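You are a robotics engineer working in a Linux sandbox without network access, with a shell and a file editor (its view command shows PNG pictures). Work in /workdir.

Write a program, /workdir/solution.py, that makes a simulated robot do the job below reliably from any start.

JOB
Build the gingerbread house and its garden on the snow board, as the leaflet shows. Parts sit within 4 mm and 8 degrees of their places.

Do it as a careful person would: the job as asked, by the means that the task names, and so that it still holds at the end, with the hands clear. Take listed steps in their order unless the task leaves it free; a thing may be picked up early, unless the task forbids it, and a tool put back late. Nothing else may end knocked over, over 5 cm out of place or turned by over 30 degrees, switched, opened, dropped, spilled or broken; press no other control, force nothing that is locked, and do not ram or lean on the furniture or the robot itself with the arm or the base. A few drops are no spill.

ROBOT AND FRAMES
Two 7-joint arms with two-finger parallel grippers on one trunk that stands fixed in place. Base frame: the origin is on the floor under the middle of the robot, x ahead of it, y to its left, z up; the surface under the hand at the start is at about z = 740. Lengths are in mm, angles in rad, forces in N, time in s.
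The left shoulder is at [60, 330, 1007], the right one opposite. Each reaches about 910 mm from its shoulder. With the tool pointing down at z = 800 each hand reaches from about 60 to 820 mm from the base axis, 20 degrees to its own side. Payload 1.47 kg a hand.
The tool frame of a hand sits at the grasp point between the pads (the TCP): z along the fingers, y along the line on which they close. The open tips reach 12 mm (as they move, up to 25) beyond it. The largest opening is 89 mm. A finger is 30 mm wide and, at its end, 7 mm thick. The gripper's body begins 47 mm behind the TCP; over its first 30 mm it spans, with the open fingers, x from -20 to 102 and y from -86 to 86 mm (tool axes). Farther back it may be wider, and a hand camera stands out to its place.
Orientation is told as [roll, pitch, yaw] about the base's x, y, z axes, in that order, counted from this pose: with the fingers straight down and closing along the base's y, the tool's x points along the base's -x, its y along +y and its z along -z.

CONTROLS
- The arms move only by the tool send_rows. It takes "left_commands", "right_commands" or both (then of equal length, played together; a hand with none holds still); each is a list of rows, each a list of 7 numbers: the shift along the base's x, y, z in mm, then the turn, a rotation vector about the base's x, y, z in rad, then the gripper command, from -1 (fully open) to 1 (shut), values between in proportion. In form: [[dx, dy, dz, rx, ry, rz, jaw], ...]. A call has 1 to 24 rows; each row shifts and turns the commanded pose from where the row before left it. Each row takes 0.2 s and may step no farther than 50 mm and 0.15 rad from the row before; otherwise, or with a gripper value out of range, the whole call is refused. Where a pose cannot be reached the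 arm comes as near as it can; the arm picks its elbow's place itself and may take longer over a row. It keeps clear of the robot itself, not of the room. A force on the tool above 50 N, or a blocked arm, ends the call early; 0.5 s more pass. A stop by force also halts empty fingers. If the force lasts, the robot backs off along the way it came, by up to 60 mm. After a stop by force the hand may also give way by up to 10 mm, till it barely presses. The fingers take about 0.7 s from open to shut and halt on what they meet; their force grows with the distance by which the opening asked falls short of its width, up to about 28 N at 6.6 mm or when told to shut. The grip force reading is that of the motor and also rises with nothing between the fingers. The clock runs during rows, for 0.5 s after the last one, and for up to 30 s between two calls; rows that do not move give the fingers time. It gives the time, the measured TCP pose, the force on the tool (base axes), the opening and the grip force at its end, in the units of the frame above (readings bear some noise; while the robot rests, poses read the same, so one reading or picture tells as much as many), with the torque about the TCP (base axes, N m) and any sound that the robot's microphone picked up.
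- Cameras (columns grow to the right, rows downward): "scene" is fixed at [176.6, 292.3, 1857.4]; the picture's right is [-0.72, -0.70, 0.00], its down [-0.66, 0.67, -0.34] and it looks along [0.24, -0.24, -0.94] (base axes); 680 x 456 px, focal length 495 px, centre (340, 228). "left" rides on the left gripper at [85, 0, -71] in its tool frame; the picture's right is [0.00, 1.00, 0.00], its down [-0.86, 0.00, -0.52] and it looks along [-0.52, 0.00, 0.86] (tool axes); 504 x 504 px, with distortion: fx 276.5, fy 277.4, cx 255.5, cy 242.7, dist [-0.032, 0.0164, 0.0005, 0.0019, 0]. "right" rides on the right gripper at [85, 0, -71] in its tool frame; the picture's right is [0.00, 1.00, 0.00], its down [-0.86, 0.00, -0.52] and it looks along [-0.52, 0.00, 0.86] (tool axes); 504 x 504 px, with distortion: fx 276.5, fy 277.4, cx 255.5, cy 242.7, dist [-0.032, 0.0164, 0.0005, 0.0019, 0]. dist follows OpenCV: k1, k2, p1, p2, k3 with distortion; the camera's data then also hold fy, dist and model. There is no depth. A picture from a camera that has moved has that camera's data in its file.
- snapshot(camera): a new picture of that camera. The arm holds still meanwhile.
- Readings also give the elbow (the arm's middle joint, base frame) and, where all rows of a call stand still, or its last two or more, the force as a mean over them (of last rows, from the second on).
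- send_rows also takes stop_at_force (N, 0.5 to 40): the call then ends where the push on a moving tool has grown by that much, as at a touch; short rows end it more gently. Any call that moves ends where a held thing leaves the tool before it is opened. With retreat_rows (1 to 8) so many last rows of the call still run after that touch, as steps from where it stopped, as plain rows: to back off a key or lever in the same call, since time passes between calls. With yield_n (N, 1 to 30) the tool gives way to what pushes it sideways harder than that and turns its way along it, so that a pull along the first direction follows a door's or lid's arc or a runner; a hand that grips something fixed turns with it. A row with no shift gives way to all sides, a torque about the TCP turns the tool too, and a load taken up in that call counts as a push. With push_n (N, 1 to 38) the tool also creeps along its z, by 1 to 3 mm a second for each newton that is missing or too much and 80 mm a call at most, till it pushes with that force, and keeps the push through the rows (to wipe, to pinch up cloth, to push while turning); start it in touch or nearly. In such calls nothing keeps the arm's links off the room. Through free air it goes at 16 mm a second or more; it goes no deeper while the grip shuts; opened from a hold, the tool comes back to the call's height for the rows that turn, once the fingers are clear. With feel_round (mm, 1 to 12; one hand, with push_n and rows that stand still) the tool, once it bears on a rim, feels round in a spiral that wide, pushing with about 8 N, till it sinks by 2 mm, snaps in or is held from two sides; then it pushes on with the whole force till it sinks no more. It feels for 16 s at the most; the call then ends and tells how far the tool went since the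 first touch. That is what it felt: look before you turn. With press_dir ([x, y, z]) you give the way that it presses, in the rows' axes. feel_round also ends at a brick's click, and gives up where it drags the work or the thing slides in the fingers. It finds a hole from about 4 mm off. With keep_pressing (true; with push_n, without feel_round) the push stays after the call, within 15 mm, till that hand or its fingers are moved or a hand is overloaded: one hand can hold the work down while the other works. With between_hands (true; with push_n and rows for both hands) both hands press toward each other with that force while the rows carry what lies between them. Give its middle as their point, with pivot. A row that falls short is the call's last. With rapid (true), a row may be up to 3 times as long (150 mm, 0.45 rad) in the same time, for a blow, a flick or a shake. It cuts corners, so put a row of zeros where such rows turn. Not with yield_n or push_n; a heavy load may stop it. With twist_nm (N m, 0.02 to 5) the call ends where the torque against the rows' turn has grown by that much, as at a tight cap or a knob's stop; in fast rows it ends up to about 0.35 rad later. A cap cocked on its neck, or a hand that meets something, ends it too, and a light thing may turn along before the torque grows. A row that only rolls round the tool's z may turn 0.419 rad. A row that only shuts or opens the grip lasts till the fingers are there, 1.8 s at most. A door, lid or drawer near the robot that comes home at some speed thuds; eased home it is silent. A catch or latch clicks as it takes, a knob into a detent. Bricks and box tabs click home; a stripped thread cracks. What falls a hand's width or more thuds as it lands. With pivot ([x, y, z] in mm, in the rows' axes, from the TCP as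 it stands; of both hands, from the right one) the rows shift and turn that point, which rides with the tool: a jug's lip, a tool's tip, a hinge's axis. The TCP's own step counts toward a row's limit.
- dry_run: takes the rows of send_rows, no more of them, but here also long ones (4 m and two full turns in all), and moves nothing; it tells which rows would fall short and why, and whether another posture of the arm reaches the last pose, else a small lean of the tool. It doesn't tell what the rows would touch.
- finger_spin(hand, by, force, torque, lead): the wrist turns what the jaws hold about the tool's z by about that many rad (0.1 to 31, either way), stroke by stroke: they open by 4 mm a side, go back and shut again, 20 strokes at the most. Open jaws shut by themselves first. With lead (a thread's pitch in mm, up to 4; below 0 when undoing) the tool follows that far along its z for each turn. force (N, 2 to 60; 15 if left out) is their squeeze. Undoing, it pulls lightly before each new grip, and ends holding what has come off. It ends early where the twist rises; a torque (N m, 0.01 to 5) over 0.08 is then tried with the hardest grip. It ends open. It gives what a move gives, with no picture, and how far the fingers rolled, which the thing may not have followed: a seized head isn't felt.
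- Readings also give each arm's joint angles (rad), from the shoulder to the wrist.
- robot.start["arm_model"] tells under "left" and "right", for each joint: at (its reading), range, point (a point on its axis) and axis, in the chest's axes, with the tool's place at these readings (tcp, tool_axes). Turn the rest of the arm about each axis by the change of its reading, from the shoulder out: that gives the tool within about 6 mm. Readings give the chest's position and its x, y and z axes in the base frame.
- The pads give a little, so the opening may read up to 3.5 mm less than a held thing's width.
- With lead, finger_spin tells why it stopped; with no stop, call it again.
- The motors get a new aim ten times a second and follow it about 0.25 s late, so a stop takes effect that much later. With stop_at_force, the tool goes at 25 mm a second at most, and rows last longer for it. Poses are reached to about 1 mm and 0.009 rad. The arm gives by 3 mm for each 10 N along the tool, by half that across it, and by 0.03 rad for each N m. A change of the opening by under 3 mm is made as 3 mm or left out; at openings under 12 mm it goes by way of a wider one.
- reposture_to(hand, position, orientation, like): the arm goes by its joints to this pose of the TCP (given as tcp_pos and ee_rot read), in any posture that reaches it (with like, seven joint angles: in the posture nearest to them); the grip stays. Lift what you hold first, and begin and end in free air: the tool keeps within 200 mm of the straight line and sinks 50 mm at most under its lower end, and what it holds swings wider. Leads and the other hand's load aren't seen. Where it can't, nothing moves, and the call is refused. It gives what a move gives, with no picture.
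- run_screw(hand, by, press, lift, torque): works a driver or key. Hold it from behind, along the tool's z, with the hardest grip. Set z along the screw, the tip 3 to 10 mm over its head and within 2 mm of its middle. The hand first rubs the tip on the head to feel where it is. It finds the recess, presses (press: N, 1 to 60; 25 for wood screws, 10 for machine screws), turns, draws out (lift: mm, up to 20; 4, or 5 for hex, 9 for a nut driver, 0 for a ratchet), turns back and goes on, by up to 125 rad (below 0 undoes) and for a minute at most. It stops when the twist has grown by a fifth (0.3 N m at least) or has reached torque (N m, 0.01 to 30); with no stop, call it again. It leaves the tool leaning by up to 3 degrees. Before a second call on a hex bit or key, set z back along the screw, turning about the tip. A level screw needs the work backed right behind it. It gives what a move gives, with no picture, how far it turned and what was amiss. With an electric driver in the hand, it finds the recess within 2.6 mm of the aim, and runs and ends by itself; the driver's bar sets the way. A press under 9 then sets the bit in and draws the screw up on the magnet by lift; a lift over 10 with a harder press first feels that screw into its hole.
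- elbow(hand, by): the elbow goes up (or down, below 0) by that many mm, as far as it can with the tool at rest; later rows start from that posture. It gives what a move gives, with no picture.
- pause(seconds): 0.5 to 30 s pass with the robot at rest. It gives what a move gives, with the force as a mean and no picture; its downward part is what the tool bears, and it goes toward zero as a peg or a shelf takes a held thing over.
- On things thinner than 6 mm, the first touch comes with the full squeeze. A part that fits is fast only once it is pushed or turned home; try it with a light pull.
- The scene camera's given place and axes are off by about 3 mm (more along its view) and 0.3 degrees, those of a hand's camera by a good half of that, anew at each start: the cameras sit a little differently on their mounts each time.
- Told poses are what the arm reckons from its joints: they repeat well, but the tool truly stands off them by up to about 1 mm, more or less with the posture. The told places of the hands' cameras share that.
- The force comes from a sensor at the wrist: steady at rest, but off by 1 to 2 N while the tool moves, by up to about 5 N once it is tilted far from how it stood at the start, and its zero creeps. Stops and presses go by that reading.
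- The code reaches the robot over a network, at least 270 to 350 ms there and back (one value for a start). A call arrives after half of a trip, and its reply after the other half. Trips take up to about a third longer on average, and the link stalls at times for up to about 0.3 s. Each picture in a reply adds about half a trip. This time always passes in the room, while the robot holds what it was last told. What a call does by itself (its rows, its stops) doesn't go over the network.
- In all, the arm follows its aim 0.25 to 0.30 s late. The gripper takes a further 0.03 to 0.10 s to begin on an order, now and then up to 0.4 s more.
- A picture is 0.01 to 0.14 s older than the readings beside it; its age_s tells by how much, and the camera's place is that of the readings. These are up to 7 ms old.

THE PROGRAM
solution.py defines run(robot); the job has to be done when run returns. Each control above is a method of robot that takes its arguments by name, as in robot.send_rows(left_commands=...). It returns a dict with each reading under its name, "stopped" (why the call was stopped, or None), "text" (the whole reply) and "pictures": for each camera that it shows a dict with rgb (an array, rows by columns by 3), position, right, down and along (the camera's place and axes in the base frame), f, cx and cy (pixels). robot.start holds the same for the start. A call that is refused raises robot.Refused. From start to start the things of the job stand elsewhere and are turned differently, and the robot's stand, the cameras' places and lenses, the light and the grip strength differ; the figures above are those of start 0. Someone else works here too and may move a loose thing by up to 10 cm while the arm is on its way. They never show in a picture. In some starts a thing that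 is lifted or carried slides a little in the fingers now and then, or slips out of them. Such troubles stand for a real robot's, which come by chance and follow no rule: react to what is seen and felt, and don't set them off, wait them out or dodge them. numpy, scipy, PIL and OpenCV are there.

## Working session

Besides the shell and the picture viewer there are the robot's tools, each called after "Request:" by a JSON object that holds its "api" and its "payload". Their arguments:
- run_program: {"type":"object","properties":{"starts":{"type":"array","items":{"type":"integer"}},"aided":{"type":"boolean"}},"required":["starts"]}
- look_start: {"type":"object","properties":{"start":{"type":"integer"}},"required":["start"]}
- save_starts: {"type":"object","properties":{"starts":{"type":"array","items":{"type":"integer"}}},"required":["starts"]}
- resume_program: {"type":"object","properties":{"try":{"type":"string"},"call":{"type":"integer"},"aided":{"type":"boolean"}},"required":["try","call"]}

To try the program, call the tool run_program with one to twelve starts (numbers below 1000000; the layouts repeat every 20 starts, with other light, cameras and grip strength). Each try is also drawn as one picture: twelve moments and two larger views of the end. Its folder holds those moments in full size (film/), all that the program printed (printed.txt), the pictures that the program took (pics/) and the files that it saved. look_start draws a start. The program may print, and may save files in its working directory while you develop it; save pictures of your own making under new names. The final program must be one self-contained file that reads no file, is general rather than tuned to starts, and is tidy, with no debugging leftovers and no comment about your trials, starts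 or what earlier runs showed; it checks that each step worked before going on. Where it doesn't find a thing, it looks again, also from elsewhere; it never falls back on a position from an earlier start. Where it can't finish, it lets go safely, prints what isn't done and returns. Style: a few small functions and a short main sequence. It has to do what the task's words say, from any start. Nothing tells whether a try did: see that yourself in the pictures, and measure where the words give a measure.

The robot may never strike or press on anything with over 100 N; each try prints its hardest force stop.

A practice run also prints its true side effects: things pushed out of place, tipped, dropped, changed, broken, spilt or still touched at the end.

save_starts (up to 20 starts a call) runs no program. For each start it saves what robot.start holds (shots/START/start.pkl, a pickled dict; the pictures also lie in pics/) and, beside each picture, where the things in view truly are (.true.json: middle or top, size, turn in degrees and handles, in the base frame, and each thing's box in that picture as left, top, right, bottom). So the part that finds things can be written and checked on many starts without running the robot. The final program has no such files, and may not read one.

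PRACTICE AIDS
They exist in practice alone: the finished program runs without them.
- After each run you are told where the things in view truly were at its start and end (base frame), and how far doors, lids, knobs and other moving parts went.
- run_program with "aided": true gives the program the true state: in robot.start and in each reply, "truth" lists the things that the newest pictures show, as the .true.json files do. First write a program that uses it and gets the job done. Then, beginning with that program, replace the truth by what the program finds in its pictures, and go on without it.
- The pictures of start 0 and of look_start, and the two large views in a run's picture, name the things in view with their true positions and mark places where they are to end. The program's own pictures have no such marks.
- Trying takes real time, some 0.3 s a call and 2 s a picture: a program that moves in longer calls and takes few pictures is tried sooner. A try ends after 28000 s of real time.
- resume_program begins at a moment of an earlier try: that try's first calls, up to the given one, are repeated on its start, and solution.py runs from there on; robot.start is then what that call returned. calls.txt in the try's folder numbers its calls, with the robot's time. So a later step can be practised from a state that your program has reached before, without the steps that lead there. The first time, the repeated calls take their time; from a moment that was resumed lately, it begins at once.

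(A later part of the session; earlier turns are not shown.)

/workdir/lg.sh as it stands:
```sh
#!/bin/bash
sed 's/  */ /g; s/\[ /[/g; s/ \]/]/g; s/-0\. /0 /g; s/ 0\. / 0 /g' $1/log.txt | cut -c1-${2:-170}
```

```bash
cd /workdir; ls runs | tail -20; nproc; free -g
```

```text
012_start109
013_start105
014_start104
014_start105
014_start108
015_start100
015_start101
015_start102
015_start103
015_start106
015_start109
015_start111
015_start114
015_start117
015_start118
016_start117
017_start100
017_start101
017_start106
017_start117
2
               total        used        free      shared  buff/cache   available
Mem:               3           0           3           0           0           3
Swap:              0           0           0
```

```bash
cd /workdir && ./lg.sh runs/017_start100 150 | grep -v "   fit \|   find " | head -230
```

```text
[22.0 c14 p2] find snow board [416.3 99.4 759.7 0.2 0.1 -91.7] score 0.90 share 1.00
[22.0 c14 p2] find snow board [415.7 98.4 759. 0.1 -0.1 -91.8] score 1.00 share 1.00
[22.0 c14 p2] find wall rack [295.7 -155.8 758. 0 0 94.2] score 0.63 share 0.25
[22.0 c14 p2] find wall rack [546.2 403.3 757.8 -0.1 0 -90.9] score 0.77 share 0.76
[22.0 c14 p2] find garden rack [484.7 -190.4 758.5 0 0.1 -90.5] score 0.78 share 0.80
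[22.0 c14 p2] find garden rack [483.7 -191.3 757.7 -0.1 -0.1 -90.5] score 0.66 share 0.83
[22.0 c14 p2] find leaflet [702.5 -103.9 740.8 0.1 0 -91.7] score 0.75 share 0.82
[22.0 c14 p2] find leaflet [701.6 -105.2 739.8 0 0 -91.7] score 0.67 share 0.83
[22.0 c14 p2] find roof panel [317.2 -147.1 740.8 0 0 -85.6] score 0.88 share 0.96
[22.0 c14 p2] find roof panel [316.5 -148.1 740. 0 0.1 -85.7] score 0.81 share 0.86
[22.0 c14 p2] find roof panel [933.1 -510.1 740.3 0 0. -60.5] score 0.34 share 0.44
[22.0 c14 p2] find roof panel [346.2 463.5 740.1 0 0.2 -114.5] score 0.80 share 0.87
[22.0 c14 p2] find candy stick [590.4 171.5 758. 0 0 -108.8] score 0.80 share 0.80
[22.0 c14 p2] find candy stick [589.4 169.1 758. 0 0 -108.9] score 0.78 share 0.85
[22.0 c14 p2] find red lollipop [566.5 -31.2 751. 0 78. 134.8] score 0.84 share 0.79
[22.0 c14 p2] find red lollipop [565.5 -33. 751. 0 78. 134.1] score 0.87 share 0.77
[22.0 c14 p2] find yellow lollipop [253.8 64. 751. 0 78. -17.1] score 0.78 share 0.98
[22.0 c14 p2] find yellow lollipop [253.4 62.7 750.9 0 78. -109.6] score 0.94 share 0.93
[22.0 c14 p2] == back gable
[22.0 c14 p2] plan back gable: left cost 0.10 grip [0. 0 129. 0 0. 0.] goal [0. 68. -12. 0 0. 180.]
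[45.8 c21 p3] fit wall rack d [-1.8 -1. 0.2 -0.2 -0.1 -1.1] share 0.81 n 795 
[45.8 c21 p3] fit back gable d [0.2 0.1 0 0 0 0.1] share 0.71 n 358 true: [-0.6 1.5 -0.2] yaw 0 tilt 0/0
[55.0 c26 p3] grip 0.8 width 6.0 force 26.1
[67.8 c32 p4] fit snow board d [-1.7 0.8 0.9 0.2 0 0.] share 0.96 n 775 
[67.8 c32 p4] hand back gable pinch 26.0 width 6.0 true: [0.1 0.3 1.3] yaw -0 tilt 9/9
[76.5 c35 p4] touch [-0.6 5.2 -1. 9. -0.1 0.2] F [-0.5 0.3 0.7]
[79.0 c36 p4] slide True [0.3 1.5 -0.6 9. 0 0.2] F [-0.5 -0.1 -0.4]
[81.5 c37 p4] push [0.1 2.1 -7.5 8.9 -0.1 0.1] F [-1. -0.2 0.]
[83.8 c38 p4] upright [0.5 1.4 -8.1 -0.2 0 0.1] F [-0.3 -0.2 -0.2]
[86.0 c39 p4] aside (0, 0) at [-0.5 -1.8 0.6 0.4 0 0.1] F [-0.5 0.1 1.4]
[92.2 c44 p5] fit snow board d [0.1 -0.3 0.1 0 0 -0.] share 0.97 n 726 
[92.2 c44 p5] fit back gable d [-1.4 -0.2 0.6 0.4 -1.6 -0.3] share 0.80 n 288 true: [-0.9 -1.1 0.4] yaw -0 tilt 0/0
[92.2 c44 p5] == front gable
[92.2 c44 p5] plan front gable: left cost 0.11 grip [0. 0 129. 0 0. 0.] goal [0. -22. -12. 0 0. 180.]
[106.4 c50 p6] fit wall rack d [0.6 -0.6 -0.8 -0.1 0 -0.] share 0.80 n 648 
[106.4 c50 p6] fit front gable d [-0.1 -0.9 0 -0.5 0 -0.] share 0.81 n 291 true: [-0.5 2.1 0.9] yaw 0 tilt 0/0
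[115.5 c55 p6] grip 0.8 width 6.4 force 25.8
[128.2 c61 p7] fit snow board d [-0.1 0 -0.5 0 0 0.] share 0.76 n 554 
[128.2 c61 p7] hand front gable pinch 26.2 width 6.4 true: [-1.2 0.5 2.2] yaw -0 tilt 9/9
[137.1 c64 p7] touch [-0.6 4.8 -0.7 9. 0 0.1] F [-0.7 0 0.9]
[140.4 c65 p7] slide False [-0.8 -0.6 -1.4 9.2 0.1 0.1] F [1.8 0.6 0.4]
[142.9 c66 p7] push [0.2 0 -8.9 9.1 -0.2 -0.] F [1.6 0.1 1.1]
[145.4 c67 p7] upright [0.8 -1.2 -9. -0.5 -0.1 -0.] F [1.1 0.1 -0.2]
[147.5 c68 p7] aside (0, 0) at [-1.4 0.8 0.1 0.3 0.2 -0.] F [0.5 1.1 2.]
[153.9 c73 p8] fit snow board d [0.2 -0.1 -0.1 0.1 0 -0.] share 1.00 n 482 
[153.9 c73 p8] fit front gable d [-0.7 0.4 0.7 0.3 -0.8 -0.1] share 0.92 n 317 true: [-1.7 -0.2 1.4] yaw -0 tilt 0/0
[153.9 c73 p8] == right wall
[153.9 c73 p8] plan right wall: left cost 0.36 grip [0. 0 63. 0 0. 0.] goal [43. 23. 0 0 0. -90.]
[167.7 c79 p9] fit wall rack d [0. -0.3 0.2 0.2 0 0.2] share 0.86 n 457 
[167.7 c79 p9] fit right wall d [-0.5 0.1 0 0.1 -0.1 0.] share 0.85 n 235 true: [-0.6 1.7 0.5] yaw -0 tilt 0/0
[177.0 c84 p9] grip 0.8 width 6.4 force 26.3
[185.9 c89 p10] fit snow board d [-0.4 -0.7 0.1 -0.3 -0.1 0.1] share 0.98 n 609 
[185.9 c89 p10] hand right wall pinch 26.8 width 6.4 true: [-0.8 -0.5 -0.3] yaw -1 tilt 0/0
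[191.7 c93 p11] fit snow board d [0. -0.1 0.1 0 0.1 -0.] share 0.96 n 517 
[191.7 c93 p11] hand right wall pinch 26.4 width 6.4 true: [-0.2 0.2 0.3] yaw -0 tilt 0/0
[197.4 c95 p11] touch [0.2 0.2 71.7 0 -0.3 0.3] F [-0.1 -0.1 0.2]
[206.8 c97 p11] aside (0, 0) at [-1.6 0.7 0 0.1 0.3 -0.2] F [-0.2 -0.3 0.7]
[213.1 c102 p12] fit snow board d [0. 0 0.2 0 0 -0.] share 0.96 n 466 
[213.1 c102 p12] fit right wall d [-0.9 -0.5 -0.3 -0.3 -0.3 -0.5] share 0.85 n 100 true: [-1.9 0.5 0.2] yaw -0 tilt 0/0
[213.1 c102 p12] == left wall
[213.1 c102 p12] plan left wall: left cost 0.32 grip [0. 0 63. 0 0. 0.] goal [-43. 23. 0 0. 0 -90.]
[222.5 c107 p13] fit wall rack d [-0.4 0 -0.6 0.1 0 -0.1] share 0.71 n 337 
[222.5 c107 p13] fit left wall d [0 0 0 0 0 -0.] share 0.62 n 208 true: [-0.4 0.7 1.2] yaw -0 tilt 0/0
[231.5 c112 p13] grip 0.8 width 6.4 force 26.8
[240.7 c117 p14] fit snow board d [0 0 -0.3 0 0.1 -0.] share 1.00 n 598 
[240.7 c117 p14] hand left wall pinch 26.6 width 6.0 true: [0.1 -0.4 0.5] yaw -0 tilt 0/0
[246.3 c121 p15] fit snow board d [0.3 0.2 0.1 -0.1 0 0.1] share 0.99 n 500 
[246.3 c121 p15] hand left wall pinch 26.9 width 6.0 true: [-0.3 0.1 0.4] yaw -0 tilt 0/0
[251.4 c123 p15] touch [-0.7 -0.5 71.6 0 -0.1 -0.2] F [-0.2 -0.5 0.]
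[261.0 c125 p15] aside (0, 0) at [-1.7 -0.1 -0.3 0.1 0.1 -0.2] F [-0.4 0 1.5]
[267.1 c130 p16] fit snow board d [-0.2 -0.1 -0.1 0 -0.1 -0.] share 0.98 n 450 
[267.1 c130 p16] fit left wall d [-0.7 -0.5 0.2 0.4 -0.1 -0.3] share 0.88 n 105 true: [-2.1 0.3 0.4] yaw -0 tilt 0/0
[267.1 c130 p16] == door
[267.1 c130 p16] plan door: right cost 1.34 grip [0 17.5 46.6 0 -25. -90.] goal [0. -35. -12. 0 0. 180.]
[282.2 c137 p17] fit garden rack d [-0.1 -0.7 -0.1 0 -0.1 0.1] share 0.78 n 414 
[282.2 c137 p17] fit door d [-0.1 -0.1 -0.2 0 -0.1 -0.] share 0.79 n 76 true: [-0.2 0.6 -0.5] yaw 0 tilt 0/0
[291.6 c142 p17] grip 0.8 width 31.5 force 15.1
[305.4 c148 p18] fit snow board d [0.5 1.4 0.4 0.2 0 0.2] share 0.99 n 527 
[305.4 c148 p18] hand door pinch 14.9 width 31.5 true: [-0.7 0.6 -0.7] yaw -0 tilt 9/9
[305.4 c148 p18] tight door d [-0.2 0.1 -0.1 0.1 0.2 -0.1] sq -0.011 share 0.42 n 55
[305.4 c148 p18] wide door d [-0.2 -1.5 -1.7 -1.3 0 -0.9] share 0.95
[314.4 c151 p18] touch [-0.8 3.8 -1.3 8.7 0.1 -0.2] F [-0.1 0.8 0.4]
[317.6 c152 p18] slide True [-0.7 1.9 -0.6 9.4 0.3 -0.] F [0.8 0.4 0.2]
[319.9 c153 p18] push [-0.9 2.1 -2.9 9.1 0.2 -0.3] F [0.8 1.5 -0.1]
[323.2 c156 p19] fit snow board d [-0.1 -0.2 0.1 0 0 -0.] share 0.98 n 425 
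[323.2 c156 p19] hand door pinch 15.4 width 31.5 true: [-0.2 1.6 -0.8] yaw 1 tilt 9/9
[323.2 c156 p19] tight door d [0.1 0 -0.1 0 -0.1 0.1] sq 0.010 share 0.22 n 55
[323.2 c156 p19] wide door d [0.1 0.2 -2. 1. 0 0.4] share 0.74
[329.3 c158 p19] touch [2.2 4.1 -1.6 8.9 -0.1 0.3] F [0.3 0.4 0.6]
[332.1 c159 p19] slide True [2.4 1.7 0.4 9.1 -0.1 -0.3] F [1.2 1.2 1.3]
[334.5 c160 p19] push [1.2 2.3 -3.6 9.3 0.2 -0.3] F [0.6 1.7 1.3]
[336.3 c161 p19] upright [0.6 1.8 -3.9 0 0.1 -0.2] F [0. 0.6 -0.3]
[339.4 c162 p19] aside (2.5, 0) at [0 -2.3 0.4 0 -0.1 -0.2] F [0.1 0.5 0.5]
[345.5 c167 p20] fit snow board d [0.1 0 -0.2 0 0. 0.] share 1.00 n 539 
[345.5 c167 p20] fit door d [-0.5 0.4 -0.3 -0.2 0.5 0.5] share 0.73 n 77 true: [-0.5 -0.5 0.1] yaw -0 tilt 0/0
[345.5 c167 p20] == roof panel
[345.5 c167 p20] plan roof panel: left cost 0.55 grip [0. 4.5 33.8 0 0. 180.] goal [33.6 23. 88.9 45. 0 90.]
[365.3 c176 p21] fit roof panel d [-1.5 -0.3 -0.8 0 0 -0.1] share 0.87 n 302 true: [-0.1 -0.2 -0.8] yaw -0 tilt 0/0
[375.4 c181 p21] STOP send_rows stopped in row 1 (left hand): the held thing left the tool; the commanded pose is now the measured one
[375.4 c181 p21] grip 0.8 width 17.7 force 1.6
[378.9 c183 p21] grip 1.5 width 17.2 force 3.1
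[381.5 c185 p21] grip 2.2 width 17.2 force 5.5
[392.3 c191 p22] fit snow board d [-0.9 -1.2 0.8 -0.1 0 -0.2] share 0.98 n 292 
[392.3 c191 p22] hand roof panel pinch 5.2 width 17.2 true: [2.4 -0.3 -1.5] yaw -0 tilt 45/45
[392.3 c191 p22] tight roof panel d [0.1 -0.1 -0.1 -0.2 0 0.] sq -0.045 share 0.45 n 157
[392.3 c191 p22] wide roof panel d [0.7 0.4 -2.2 1.2 -0.2 -0.2] share 0.94
[398.3 c195 p23] fit snow board d [-0.1 -0.1 0 0 -0.1 0.1] share 1.00 n 301 
[398.3 c195 p23] hand roof panel pinch 5.0 width 17.2 true: [1.3 -0.7 1.4] yaw -0 tilt 44/45
[398.3 c195 p23] tight roof panel d [-0.3 -0.2 0.1 -0.5 -0.1 -0.1] sq -0.038 share 0.88 n 153
[398.3 c195 p23] wide roof panel d [-0.4 -0.2 0.7 -0.6 -0.4 -0.] share 0.95
[404.1 c197 p23] touch [0.1 -0.4 11. -0.1 0.1 -0.] F [0.3 -1. -1.1]
[411.5 c199 p23] aside (0, 0) at [0 -0.3 0.4 0.1 0.1 -0.] F [0.3 -1.5 0.1]
[418.3 c204 p24] fit snow board d [0 0 -0.2 0 0. -0.] share 1.00 n 314 
[418.3 c204 p24] fit roof panel d [-0.2 -2.7 -0.7 1.4 0.8 -0.3] share 0.95 n 175 true: [2.1 -2.8 0.9] yaw -0 tilt 45/45
[418.3 c204 p24] == roof panel
[418.3 c204 p24] plan roof panel: left cost 0.49 grip [0. 4.5 33.8 0 0. 0.] goal [-33.6 23. 88.9 45. 0 -90.]
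[427.4 c209 p25] fit roof panel d [-1.5 -1.5 0.3 0 -0.1 -0.1] share 0.89 n 306 true: [-1.8 0.1 -0.1] yaw -0 tilt 0/0
[437.2 c214 p25] STOP send_rows stopped in row 1 (left hand): the held thing left the tool; the commanded pose is now the measured one
[437.2 c214 p25] grip 0.8 width 17.7 force 2.0
[440.7 c216 p25] grip 1.5 width 17.2 force 3.4
[450.3 c221 p26] fit snow board d [0.7 0.3 -1.2 0 0. 0.1] share 1.00 n 292 
[450.3 c221 p26] hand roof panel pinch 3.4 width 17.7 true: [-0.3 -0.4 -0.9] yaw 0 tilt 45/45
[450.3 c221 p26] tight roof panel d [0.1 -0.4 0 -1.1 -0.1 0.2] sq -0.041 share 0.67 n 139
[450.3 c221 p26] wide roof panel d [1.2 -0.4 -1. -1.2 -0.3 0.4] share 0.89
[456.2 c225 p27] fit snow board d [0.2 0 0.2 0.1 0.1 -0.1] share 0.98 n 285 
[456.2 c225 p27] hand roof panel pinch 3.4 width 17.7 true: [-2. -0.5 0.8] yaw 1 tilt 46/45
[456.2 c225 p27] tight roof panel d [-0.1 -0.2 0 -0.4 0.2 0.1] sq -0.028 share 0.86 n 153
[456.2 c225 p27] wide roof panel d [0. -0.2 -0.7 -0.5 0.2 0.1] share 0.87
[461.7 c227 p27] touch [-0.5 -0.7 11.6 0 -0.1 0.2] F [-1. -0.3 0.4]
[467.7 c228 p27] aside (0, 0) at [-0.3 1.4 0.2 -0.1 -0.1 0.2] F [-1.3 0.1 1.3]
[473.7 c233 p28] fit snow board d [0.1 0.1 -0.1 0 0. 0.] share 1.00 n 303 
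[473.7 c233 p28] fit roof panel d [-0.5 -1.8 1.2 0.4 0 0.1] share 0.97 n 113 true: [-2.3 -1.5 1.2] yaw -0 tilt 45/45
[473.7 c233 p28] == candy stick
[473.7 c233 p28] plan candy stick: left cost 0.44 grip [0. 0 21.7 0 0. 0.] goal [0. 23. 131. 0 0. -90.]
[484.6 c239 p29] fit candy stick d [2.1 -1. 0 0 0 0.] share 0.85 n 215 true: -
[493.6 c244 p29] grip 0.8 width 12.0 force 3.7
[496.2 c246 p29] grip 1.5 width 12.0 force 5.9
[505.4 c251 p30] fit snow board d [-0.9 -0.4 0.3 -0.2 0 -0.1] share 1.00 n 535 
[505.4 c251 p30] hand candy stick pinch 7.1 width 12.0 true: -
[505.4 c251 p30] tight candy stick d [0.1 -0.1 0 -0.2 -0.1 -0.] sq -0.015 share 0.53 n 97
[505.4 c251 p30] wide candy stick d [1.8 -0.2 -6. -0.6 -5.2 -0.3] share 0.59
[511.0 c255 p31] fit snow board d [0.4 -0.2 -0.2 -0.1 0 0.] share 0.99 n 496 
[511.0 c255 p31] hand candy stick pinch 6.1 width 12.0 true: -
[511.0 c255 p31] tight candy stick d [0 -0.1 0 -0.2 0 0.1] sq -0.011 share 0.58 n 67
[511.0 c255 p31] wide candy stick d [0.4 -0.1 -5.6 -0.5 -5.2 -0.5] share 0.70
[516.3 c257 p31] touch [-0.6 0.2 0.3 -0.3 0 -0.1] F [0. -0.9 0.2]
[517.8 c258 p31] aside (0, 0) at [-0.9 0.2 -0.2 -0.4 0.1 0.] F [0. -0.8 0.6]
[523.9 c263 p32] fit snow board d [0.1 0.4 0.1 0 0.1 -0.] share 1.00 n 537 
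[523.9 c263 p32] fit candy stick d [-0.4 -0.5 0.3 -0.4 0.6 0.1] share 0.88 n 226 true: -
[523.9 c263 p32] == lower tree
[523.9 c263 p32] plan lower tree: left cost 0.65 grip [-8.5 0 56.5 0 20. 180.] goal [-113. -22. -12. 0 0. 0.]
[532.8 c268 p33] fit garden rack d [-0.5 -0.1 -0.4 -0.1 -0.1 -0.] share 0.89 n 504 
[532.8 c268 p33] fit lower tree d [-0.1 -0.2 0 -0.2 0 0.3] share 0.86 n 133 true: [0.6 0.4 -0.6] yaw 0 tilt 0/0
[541.9 c273 p33] grip 0.8 width 6.4 force 24.5
[552.7 c279 p34] fit snow board d [0.2 0.7 0.1 0 0. 0.1] share 0.98 n 307 
[552.7 c279 p34] hand lower tree pinch 24.5 width 6.4 true: [0.8 0.5 0.] yaw -0 tilt 9/9
[561.8 c282 p34] touch [-0.8 2.7 -0.9 8.9 -0.2 0.3] F [-1.7 0 4.]
[565.1 c283 p34] slide False [-0.1 -0.7 0.4 9.6 0 0.2] F [3.8 0.2 0.4]
[567.2 c284 p34] push [0.4 0.1 -3.6 9.7 -0.1 0.2] F [0.7 -0.3 0.]
[569.1 c285 p34] upright [0.3 -0.4 -3.6 0.1 -0.1 0.2] F [-0.2 -0.6 0.3]
[571.9 c286 p34] aside (0, 0) at [0.2 0.2 1. 0.1 -0.1 0.2] F [-0.2 -0.4 1.]
[578.1 c291 p35] fit snow board d [-0.1 -0.4 -0.3 0.1 0 0.] share 1.00 n 285 
[578.1 c291 p35] fit lower tree d [0.1 -0.6 0.2 -0.4 0.2 0.6] share 0.96 n 136 true: [0.5 -0.1 -0.2] yaw -0 tilt 0/0
[578.1 c291 p35] == lower tree
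[578.1 c291 p35] plan lower tree: right cost 0.27 grip [0. 0 58. 0 0. 0.] goal [113. -22. -12. 0 0. 180.]
[590.9 c298 p36] fit garden rack d [0.4 0.4 0 0 -0.1 -0.] share 0.76 n 424 
[590.9 c298 p36] fit lower tree d [-0.2 0 0 0 0 -0.] share 0.86 n 115 true: [0. 0 -0.6] yaw 0 tilt 0/0
[599.9 c303 p36] grip 0.8 width 6.0 force 25.4
[614.4 c309 p37] fit snow board d [0.5 0 0.7 0 -0.1 0.2] share 0.99 n 369 
[614.4 c309 p37] hand lower tree pinch 25.9 width 6.0 true: [0.5 0.4 -0.7] yaw 0 tilt 9/9
[623.2 c312 p37] touch [-0.6 3. -0.4 9.2 0.2 0.] F [-0.1 -0.2 0.8]
[625.3 c313 p37] slide True [-0.1 1.5 -0.1 9.2 0.2 0.] F [-0.3 -0.1 -0.8]
[627.8 c314 p37] push [-0.2 1.9 -7.1 8.8 0.1 0.] F [-2.3 -0.1 -0.1]
[629.7 c315 p37] upright [0.3 2.3 -7.3 0.3 -0.3 0.] F [-1.5 0.3 -0.2]
[631.8 c316 p37] aside (0, 0) at [0.1 -2.2 1.3 -0.3 0.3 0.] F [-0.6 0.1 0.4]
[637.9 c321 p38] fit snow board d [0.1 0.4 0.1 0 0. 0.] share 0.97 n 319 
[637.9 c321 p38] fit lower tree d [0.4 -1.1 0.3 -0.3 0.5 -1.1] share 0.84 n 116 true: [0.1 -0.6 -0.5] yaw -1 tilt 0/0
[637.9 c321 p38] == upper tree
[637.9 c321 p38] plan upper tree: left cost 0.90 grip [-8.5 0 69.5 0 -20. 0.] goal [-113. -22. 1. 0 0. -90.]
[656.1 c329 p39] fit garden rack d [0.4 -1.2 -0.3 0 0.1 -0.1] share 0.72 n 313 
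[656.1 c329 p39] fit upper tree d [-0.1 0.3 0 -0.1 0 0.2] share 0.56 n 107 true: [-0.8 1.3 0.4] yaw 1 tilt 0/0
[665.1 c334 p39] grip 0.8 width 6.4 force 25.2
[677.0 c340 p40] fit snow board d [-2.2 -0.8 0.1 0 0 0.] share 0.94 n 142 
[677.0 c340 p40] hand upper tree pinch 25.1 width 6.4 true: [0.2 0.1 0.7] yaw 1 tilt 0/0
[682.8 c344 p41] fit snow board d [0.3 -0.3 0 0 -0.1 0.3] share 1.00 n 161 
[682.8 c344 p41] hand upper tree pinch 24.7 width 6.4 true: [-0.3 -0.1 0.2] yaw 1 tilt 1/0
[688.0 c346 p41] touch [0.1 0.3 41.8 0.3 -0.1 0.1] F [-0.1 -0.7 0.]
[693.7 c347 p41] aside (0, 0) at [-0.8 0.3 -1.9 0.3 0 0.1] F [0.4 -1.2 4.3]
[700.1 c352 p42] fit snow board d [0 0.3 0 0 0 0.] share 0.98 n 165 
[700.1 c352 p42] fit upper tree d [0. 0.8 1. 0.6 0.1 1.4] share 0.94 n 80 true: [-1.3 0.6 -0.] yaw 0 tilt 0/0
[700.1 c352 p42] == upper tree
[700.1 c352 p42] plan upper tree: right cost 0.51 grip [0. 0 71. 0 0. 0.] goal [113. -22. 1. 0 0. -90.]
[722.0 c361 p43] fit garden rack d [0 0.9 0.1 0.1 0 0.] share 0.74 n 309 
[722.0 c361 p43] fit upper tree d [0 0 0 0 0 -0.] share 0.49 n 79 true: [-0.1 0.4 0.3] yaw 1 tilt 0/0
[731.3 c366 p43] grip 0.8 width 6.4 force 25.6
[743.1 c372 p44] fit snow board d [2.4 0.3 -0.6 0 0 -0.] share 0.91 n 243 
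[743.1 c372 p44] hand upper tree pinch 25.4 width 6.4 true: [0.1 -0.2 0.9] yaw -0 tilt 1/0
[748.8 c376 p45] fit snow board d [-0.1 -0.3 0 0 0 0.1] share 0.96 n 135 
[748.8 c376 p45] hand upper tree pinch 25.5 width 6.4 true: [-0.1 0.3 0.8] yaw -0 tilt 1/0
[754.0 c378 p45] touch [-0.2 -0.6 40.6 -0.5 -0.2 -0.3] F [0.7 -0.1 -1.]
[759.6 c379 p45] aside (0, 0) at [-0.9 0.3 -0.8 0.4 0.2 0.3] F [0.6 -0.1 0.3]
[765.8 c384 p46] fit snow board d [-0.2 0.2 0 0 -0.1 -0.] share 0.93 n 162 
[765.8 c384 p46] fit upper tree d [0.1 0.2 0.9 -0.2 0.8 0.] share 0.84 n 44 true: [-0.6 0.6 0.2] yaw 0 tilt 0/0
[765.8 c384 p46] == fence
[765.8 c384 p46] plan fence: right cost 0.99 grip [0 5.2 41.1 0 -15. -90.] goal [-85. -82. -12. 0 0. 180.]
[774.5 c389 p47] fit garden rack d [-0.2 0 0.4 0.1 -0.1 0.1] share 0.87 n 291 
[774.5 c389 p47] fit fence d [0 0 -0.1 0 0 0.] share 0.59 n 70 true: [-0.5 -0.4 -0.1] yaw -1 tilt 0/0
[783.8 c394 p47] grip 0.8 width 63.9 force 13.1
[796.8 c400 p48] fit snow board d [-0.5 1. 0.3 0 0. -0.5] share 1.00 n 270 
[796.8 c400 p48] hand fence pinch 13.7 width 63.9 true: [0.2 1.6 0.1] yaw -0 tilt 9/9
[796.8 c400 p48] tight fence d [0 0.1 -0.1 0 0.1 -0.] sq 0.012 share 0.26 n 80
[796.8 c400 p48] wide fence d [-0.1 1.2 -0.5 -0.5 0.3 0.] share 0.93
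[805.2 c403 p48] touch [0.5 4. 0.3 9.1 0.2 -0.4] F [0.7 0.4 -1.1]
[808.9 c404 p48] slide True [0.7 0 -1.2 9.5 0.1 -0.1] F [1.5 0.2 -0.6]
[811.1 c405 p48] push [0. 0.8 -5.5 9. -0.1 0.1] F [1.1 0.1 0.1]
[812.8 c406 p48] upright [-0.1 0.4 -5.1 -0.4 0.1 0.2] F [0.6 0 -0.9]
[815.5 c407 p48] aside (0, 0) at [0.6 -0.2 0.1 0.4 -0.1 0.2] F [0.7 -0.2 -0.1]
[822.1 c412 p49] fit snow board d [0 -6.4 0 0. 0 0.1] share 0.73 n 248 
[822.1 c412 p49] fit fence d [-0.5 -2.7 2.3 3.2 1.3 -1.1] share 0.81 n 69 true: [0.3 -6.6 0.5] yaw 1 tilt 0/0
[822.1 c412 p49] == fence
[822.1 c412 p49] plan fence: right cost 0.82 grip [0 5.2 41.1 0 -15. -90.] goal [85. -82. -12. 0 0. 180.]
[835.6 c418 p50] fit garden rack d [0. -0.3 0.3 0 -0.1 -0.2] share 0.89 n 232 
[835.6 c418 p50] fit fence d [0. 0.2 -0.1 -0.1 0 -0.] share 0.71 n 70 true: [0. -0.3 -0.4] yaw -0 tilt 0/0
[844.8 c423 p50] grip 0.8 width 63.9 force 13.3
[857.8 c429 p51] fit snow board d [-0.2 -2.7 0.5 0 0. 0.1] share 0.64 n 265 
[857.8 c429 p51] hand fence pinch 13.5 width 63.9 true: [0 1.7 -6.3] yaw 0 tilt 6/9
[857.8 c429 p51] tight fence d [-0.1 0 0. 0 0.1 -0.] sq 0.017 share 0.27 n 81
[857.8 c429 p51] wide fence d [0. 3.3 -6. 1.5 0 -0.3] share 0.84
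[866.0 c432 p51] touch [0.6 3. 0.5 9.1 -0.2 0.3] F [1.2 0.4 -0.5]
[868.4 c433 p51] slide True [0.6 0.4 0.3 8.9 -0.2 0.3] F [0.7 0.1 0.1]
```

```bash
cd /workdir && ./lg.sh runs/017_start100 150 | awk 'NR>=240' | grep -v "   find " | awk '{t=substr($1,2)+0; if (t>815) print}' | head -70
```

```text
[886.2 c444 p53] hand fence pinch 13.1 width 63.9 true: [-0.4 1. 0.9] yaw 0 tilt 7/9
[886.2 c444 p53] tight fence d [-0.2 0 0.1 0 0.4 -0.1] sq 0.004 share 0.67 n 86
[886.2 c444 p53] wide fence d [-0.1 1.2 1. 2.3 0.2 -1.4] share 0.80
[892.2 c446 p53] touch [-3.2 4.6 -0.1 9.2 0.1 0.2] F [1.4 0.5 -0.2]
[895.3 c447 p53] slide True [-2.8 0.4 0.2 9.5 0 0.3] F [0.1 0.1 1.1]
[896.6 c448 p53] push [-2.7 0.6 0.1 9.1 -0.2 0.3] F [1.2 0.5 -0.3]
[899.9 c451 p54] fit snow board d [0.1 -0.8 0 0. 0 -0.1] share 0.66 n 220 
[899.9 c451 p54] hand fence pinch 12.9 width 63.9 true: [-0.5 0.5 0.8] yaw 0 tilt 7/9
[899.9 c451 p54] tight fence d [-0.1 0 0.1 0 0.2 -0.1] sq 0.001 share 0.76 n 85
[899.9 c451 p54] wide fence d [-0.1 0.6 0.6 1.5 0.1 -0.8] share 0.92
[905.8 c453 p54] touch [-0.1 6.1 0.3 8.9 -0.1 0.1] F [0.9 0.6 -0.3]
[908.0 c454 p54] slide True [-0.5 4.6 0 9.1 -0.1 0.1] F [0.6 0.7 0.2]
[909.5 c455 p54] push [-0.4 5. -0.2 9.1 -0.1 0.1] F [1.2 0.5 -0.4]
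[912.7 c458 p55] fit snow board d [-0.1 -0.2 0 0 0.1 0.] share 0.67 n 215 
[912.7 c458 p55] hand fence pinch 13.2 width 63.9 true: [-0.5 0 0.6] yaw 1 tilt 8/9
[912.7 c458 p55] tight fence d [0.1 -0.2 0.3 -0.1 -0.1 0.1] sq 0.012 share 0.76 n 87
[912.7 c458 p55] wide fence d [0.3 0.3 0.9 -0.6 -0.4 1.3] share 0.92
[918.4 c460 p55] touch [-0.7 1.1 0.9 8.8 0.2 -0.4] F [1. 0.6 -0.8]
[920.8 c461 p55] slide True [-0.7 -1.2 0 8.8 0.2 -0.4] F [0.1 0.2 1.1]
[922.2 c462 p55] push [-0.6 -1.5 -0.7 8.8 0.2 -0.4] F [0.7 0.5 -1.]
[925.5 c465 p56] fit snow board d [0.4 -0.3 0.2 0 0. 0.] share 0.75 n 211 
[925.5 c465 p56] hand fence pinch 13.1 width 63.9 true: [-0.5 -0.2 1.6] yaw -0 tilt 6/9
[925.5 c465 p56] tight fence d [-0.1 0 0 0 0.2 -0.1] sq -0.008 share 0.31 n 86
[925.5 c465 p56] wide fence d [-0.3 -0.2 0.9 2. 0.5 -0.6] share 0.66
[931.5 c467 p56] touch [4.6 3.9 0.5 8.9 0.1 -0.] F [0.9 0.5 -0.7]
[934.5 c468 p56] slide True [4.7 -0.3 -0.1 8.8 0.1 0.1] F [-0.6 0.4 0.6]
[935.8 c469 p56] push [5.3 0.7 -0.3 8.9 0.2 0.] F [0.9 0.4 -0.8]
[939.0 c472 p57] fit snow board d [-0.6 -0.6 -0.1 0 -0.1 0.] share 0.71 n 206 
[939.0 c472 p57] hand fence pinch 12.9 width 63.9 true: [-0.4 0.5 1.] yaw 1 tilt 8/9
[939.0 c472 p57] tight fence d [0. -0.1 0.1 -0.1 -0.1 0.] sq -0.001 share 0.48 n 86
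[939.0 c472 p57] wide fence d [-0.3 1.7 1.5 0.8 0.4 -0.7] share 0.79
[945.2 c474 p57] touch [-5.2 3.6 0.9 9.1 0.3 -0.1] F [0.6 0.5 -0.9]
[948.0 c475 p57] slide True [-5.3 -0.1 0.2 8.9 0.4 -0.] F [0.3 0.4 0.3]
[949.4 c476 p57] push [-4.9 1.6 -0.3 9. 0.3 -0.1] F [0.8 0.3 -0.3]
[952.7 c479 p58] fit snow board d [0.4 -0.6 -0.1 0 0 -0.1] share 0.63 n 230 
[952.7 c479 p58] hand fence pinch 12.5 width 63.9 true: [0.1 -0.5 1.7] yaw 2 tilt 7/9
[952.7 c479 p58] tight fence d [-0.2 0.1 -0.1 0 0.4 -0.1] sq -0.008 share 0.43 n 84
[952.7 c479 p58] wide fence d [-0.3 -1.6 0.8 -0.2 0.3 0.7] share 0.84
[958.8 c481 p58] touch [2.7 0.9 0 8.9 -0.3 -0.3] F [0.9 0.4 -0.8]
[961.8 c482 p58] slide True [2.9 -2.9 -0.3 8.9 -0.3 -0.3] F [0.8 0.5 -0.5]
[963.2 c483 p58] push [2.9 -2.7 -1. 8.9 -0.3 -0.3] F [0.5 0.3 1.]
[966.6 c486 p59] fit snow board d [0.2 -1.1 0.2 0 0.1 -0.2] share 0.53 n 208 
[966.6 c486 p59] hand fence pinch 13.1 width 63.9 true: [-0.1 0.4 1.5] yaw 1 tilt 6/9
[966.6 c486 p59] tight fence d [0. 0.2 -0.2 0.2 -0.1 0.] sq -0.010 share 0.49 n 83
[966.6 c486 p59] wide fence d [-0.1 3.2 1.7 2.8 0.1 -0.2] share 0.78
[972.6 c488 p59] touch [-2.9 6.3 1.1 8.9 0.1 0.1] F [0.5 0.4 -0.2]
[975.8 c489 p59] slide True [-2.7 2.1 -0.1 9.3 0 0.2] F [0.3 0.6 0.5]
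[977.0 c490 p59] push [-2.9 2.8 -0.3 9.2 0.1 -0.2] F [0.4 0.6 -0.4]
[980.3 c493 p60] fit snow board d [-0.2 -1.3 0 0 0.1 0.1] share 0.54 n 222 
[980.3 c493 p60] hand fence pinch 13.3 width 63.9 true: [0.3 -0.9 0.7] yaw 1 tilt 9/9
[980.3 c493 p60] tight fence d [0.1 0 0.1 0 -0.2 0.] sq -0.011 share 0.27 n 84
[980.3 c493 p60] wide fence d [0 -1.5 0.9 -2.4 0.1 0.9] share 0.88
[986.0 c495 p60] touch [7.6 2.9 0.8 9.1 -0.2 0.1] F [0.7 0.1 -0.6]
[988.9 c496 p60] slide True [8. -0.7 -0.4 9.1 -0.2 0.1] F [0. 0.6 0.5]
[990.2 c497 p60] push [8.1 -0.3 -0.8 9.1 -0.2 0.1] F [1. 0.5 -0.7]
[993.5 c500 p61] fit snow board d [0.5 0.4 0.1 0 0 0.] share 0.49 n 197 
[993.5 c500 p61] hand fence pinch 13.4 width 64.4 true: [-0.3 -0.4 1.] yaw -0 tilt 6/9
[993.5 c500 p61] tight fence d [0 0 0 0 0.1 -0.] sq -0.003 share 0.44 n 85
[993.5 c500 p61] wide fence d [-0.2 0.2 0.8 1.6 0 0.4] share 0.75
[1000.1 c502 p61] touch [-7.5 4.4 0.3 9. -0.2 0.] F [1.3 0.8 -0.5]
[1002.8 c503 p61] slide True [-7.1 0.4 -0.7 9. -0.2 0.1] F [0.9 0.1 0.]
[1004.2 c504 p61] push [-7.5 1.5 -1. 9. -0.2 0.] F [0.8 0.5 -0.2]
[1007.5 c507 p62] fit snow board d [0.1 -0.6 -0.1 0 0.1 0.2] share 0.56 n 227 
[1007.5 c507 p62] hand fence pinch 13.5 width 64.4 true: [0.3 0 1.7] yaw -0 tilt 5/9
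[1007.5 c507 p62] tight fence d [0.1 0 0. 0 -0.2 0.1] sq 0.009 share 0.30 n 88
[1007.5 c507 p62] wide fence d [0.1 0.3 1.7 0.3 -0.2 0.9] share 0.76
[1007.5 c507 p62] FAIL insert it does not go in 13.5 64.4
[1019.1 c512 p63] fit garden rack d [0 0 -0.1 0.1 0 0.2] share 0.98 n 121 
[1019.1 c512 p63] hand fence pinch 13.2 width 64.4 true: [0.6 -0.9 -0.4] yaw -1 tilt 12/9
[1019.1 c512 p63] tight fence d [0.1 -0.1 0.1 0 -0.2 0.1] sq -0.003 share 0.60 n 88
```

```bash
cd /workdir && cat rv.py; python3 rv.py runs/017_start100 48,49,51,52 2 700
```

```text
# python3 rv.py RUN pic,pic,... [cols] [size] [crop u0,v0,u1,v1 in the turned picture]
from dev import *
d=sys.argv[1]; sel=[int(x) for x in sys.argv[2].split(',')]; cols=int(sys.argv[3]) if len(sys.argv)>3 else 3; size=int(sys.argv[4]) if len(sys.argv)>4 else 600
crop=[int(x) for x in sys.argv[5].split(',')] if len(sys.argv)>5 else [0,0,504,504]
R=pickle.load(open(d+'/records.pkl','rb')); ims=[]
for k in sel:
    v=View(load(pics(d)[k-1])); s=size/(crop[2]-crop[0])
    im=cv2.resize(up(v.rgb)[crop[1]:crop[3],crop[0]:crop[2]],None,fx=s,fy=s,interpolation=cv2.INTER_CUBIC)
    if not os.environ.get('RAW'):
      for j,r in enumerate([r for r in R if r['pic']==k]):
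        for u,w,ok in r['dots']:
            cv2.circle(im,(int(((503-u-crop[0]+.5)*s-.5)*16),int(((503-w-crop[1]+.5)*s-.5)*16)),16,((0,255,0),(0,255,255))[j%2] if ok else (255,0,0),-1,shift=4)
    cv2.putText(im,str(k),(5,20),0,.7,(255,0,0),2); ims.append(im)
tile(ims,cols)
```

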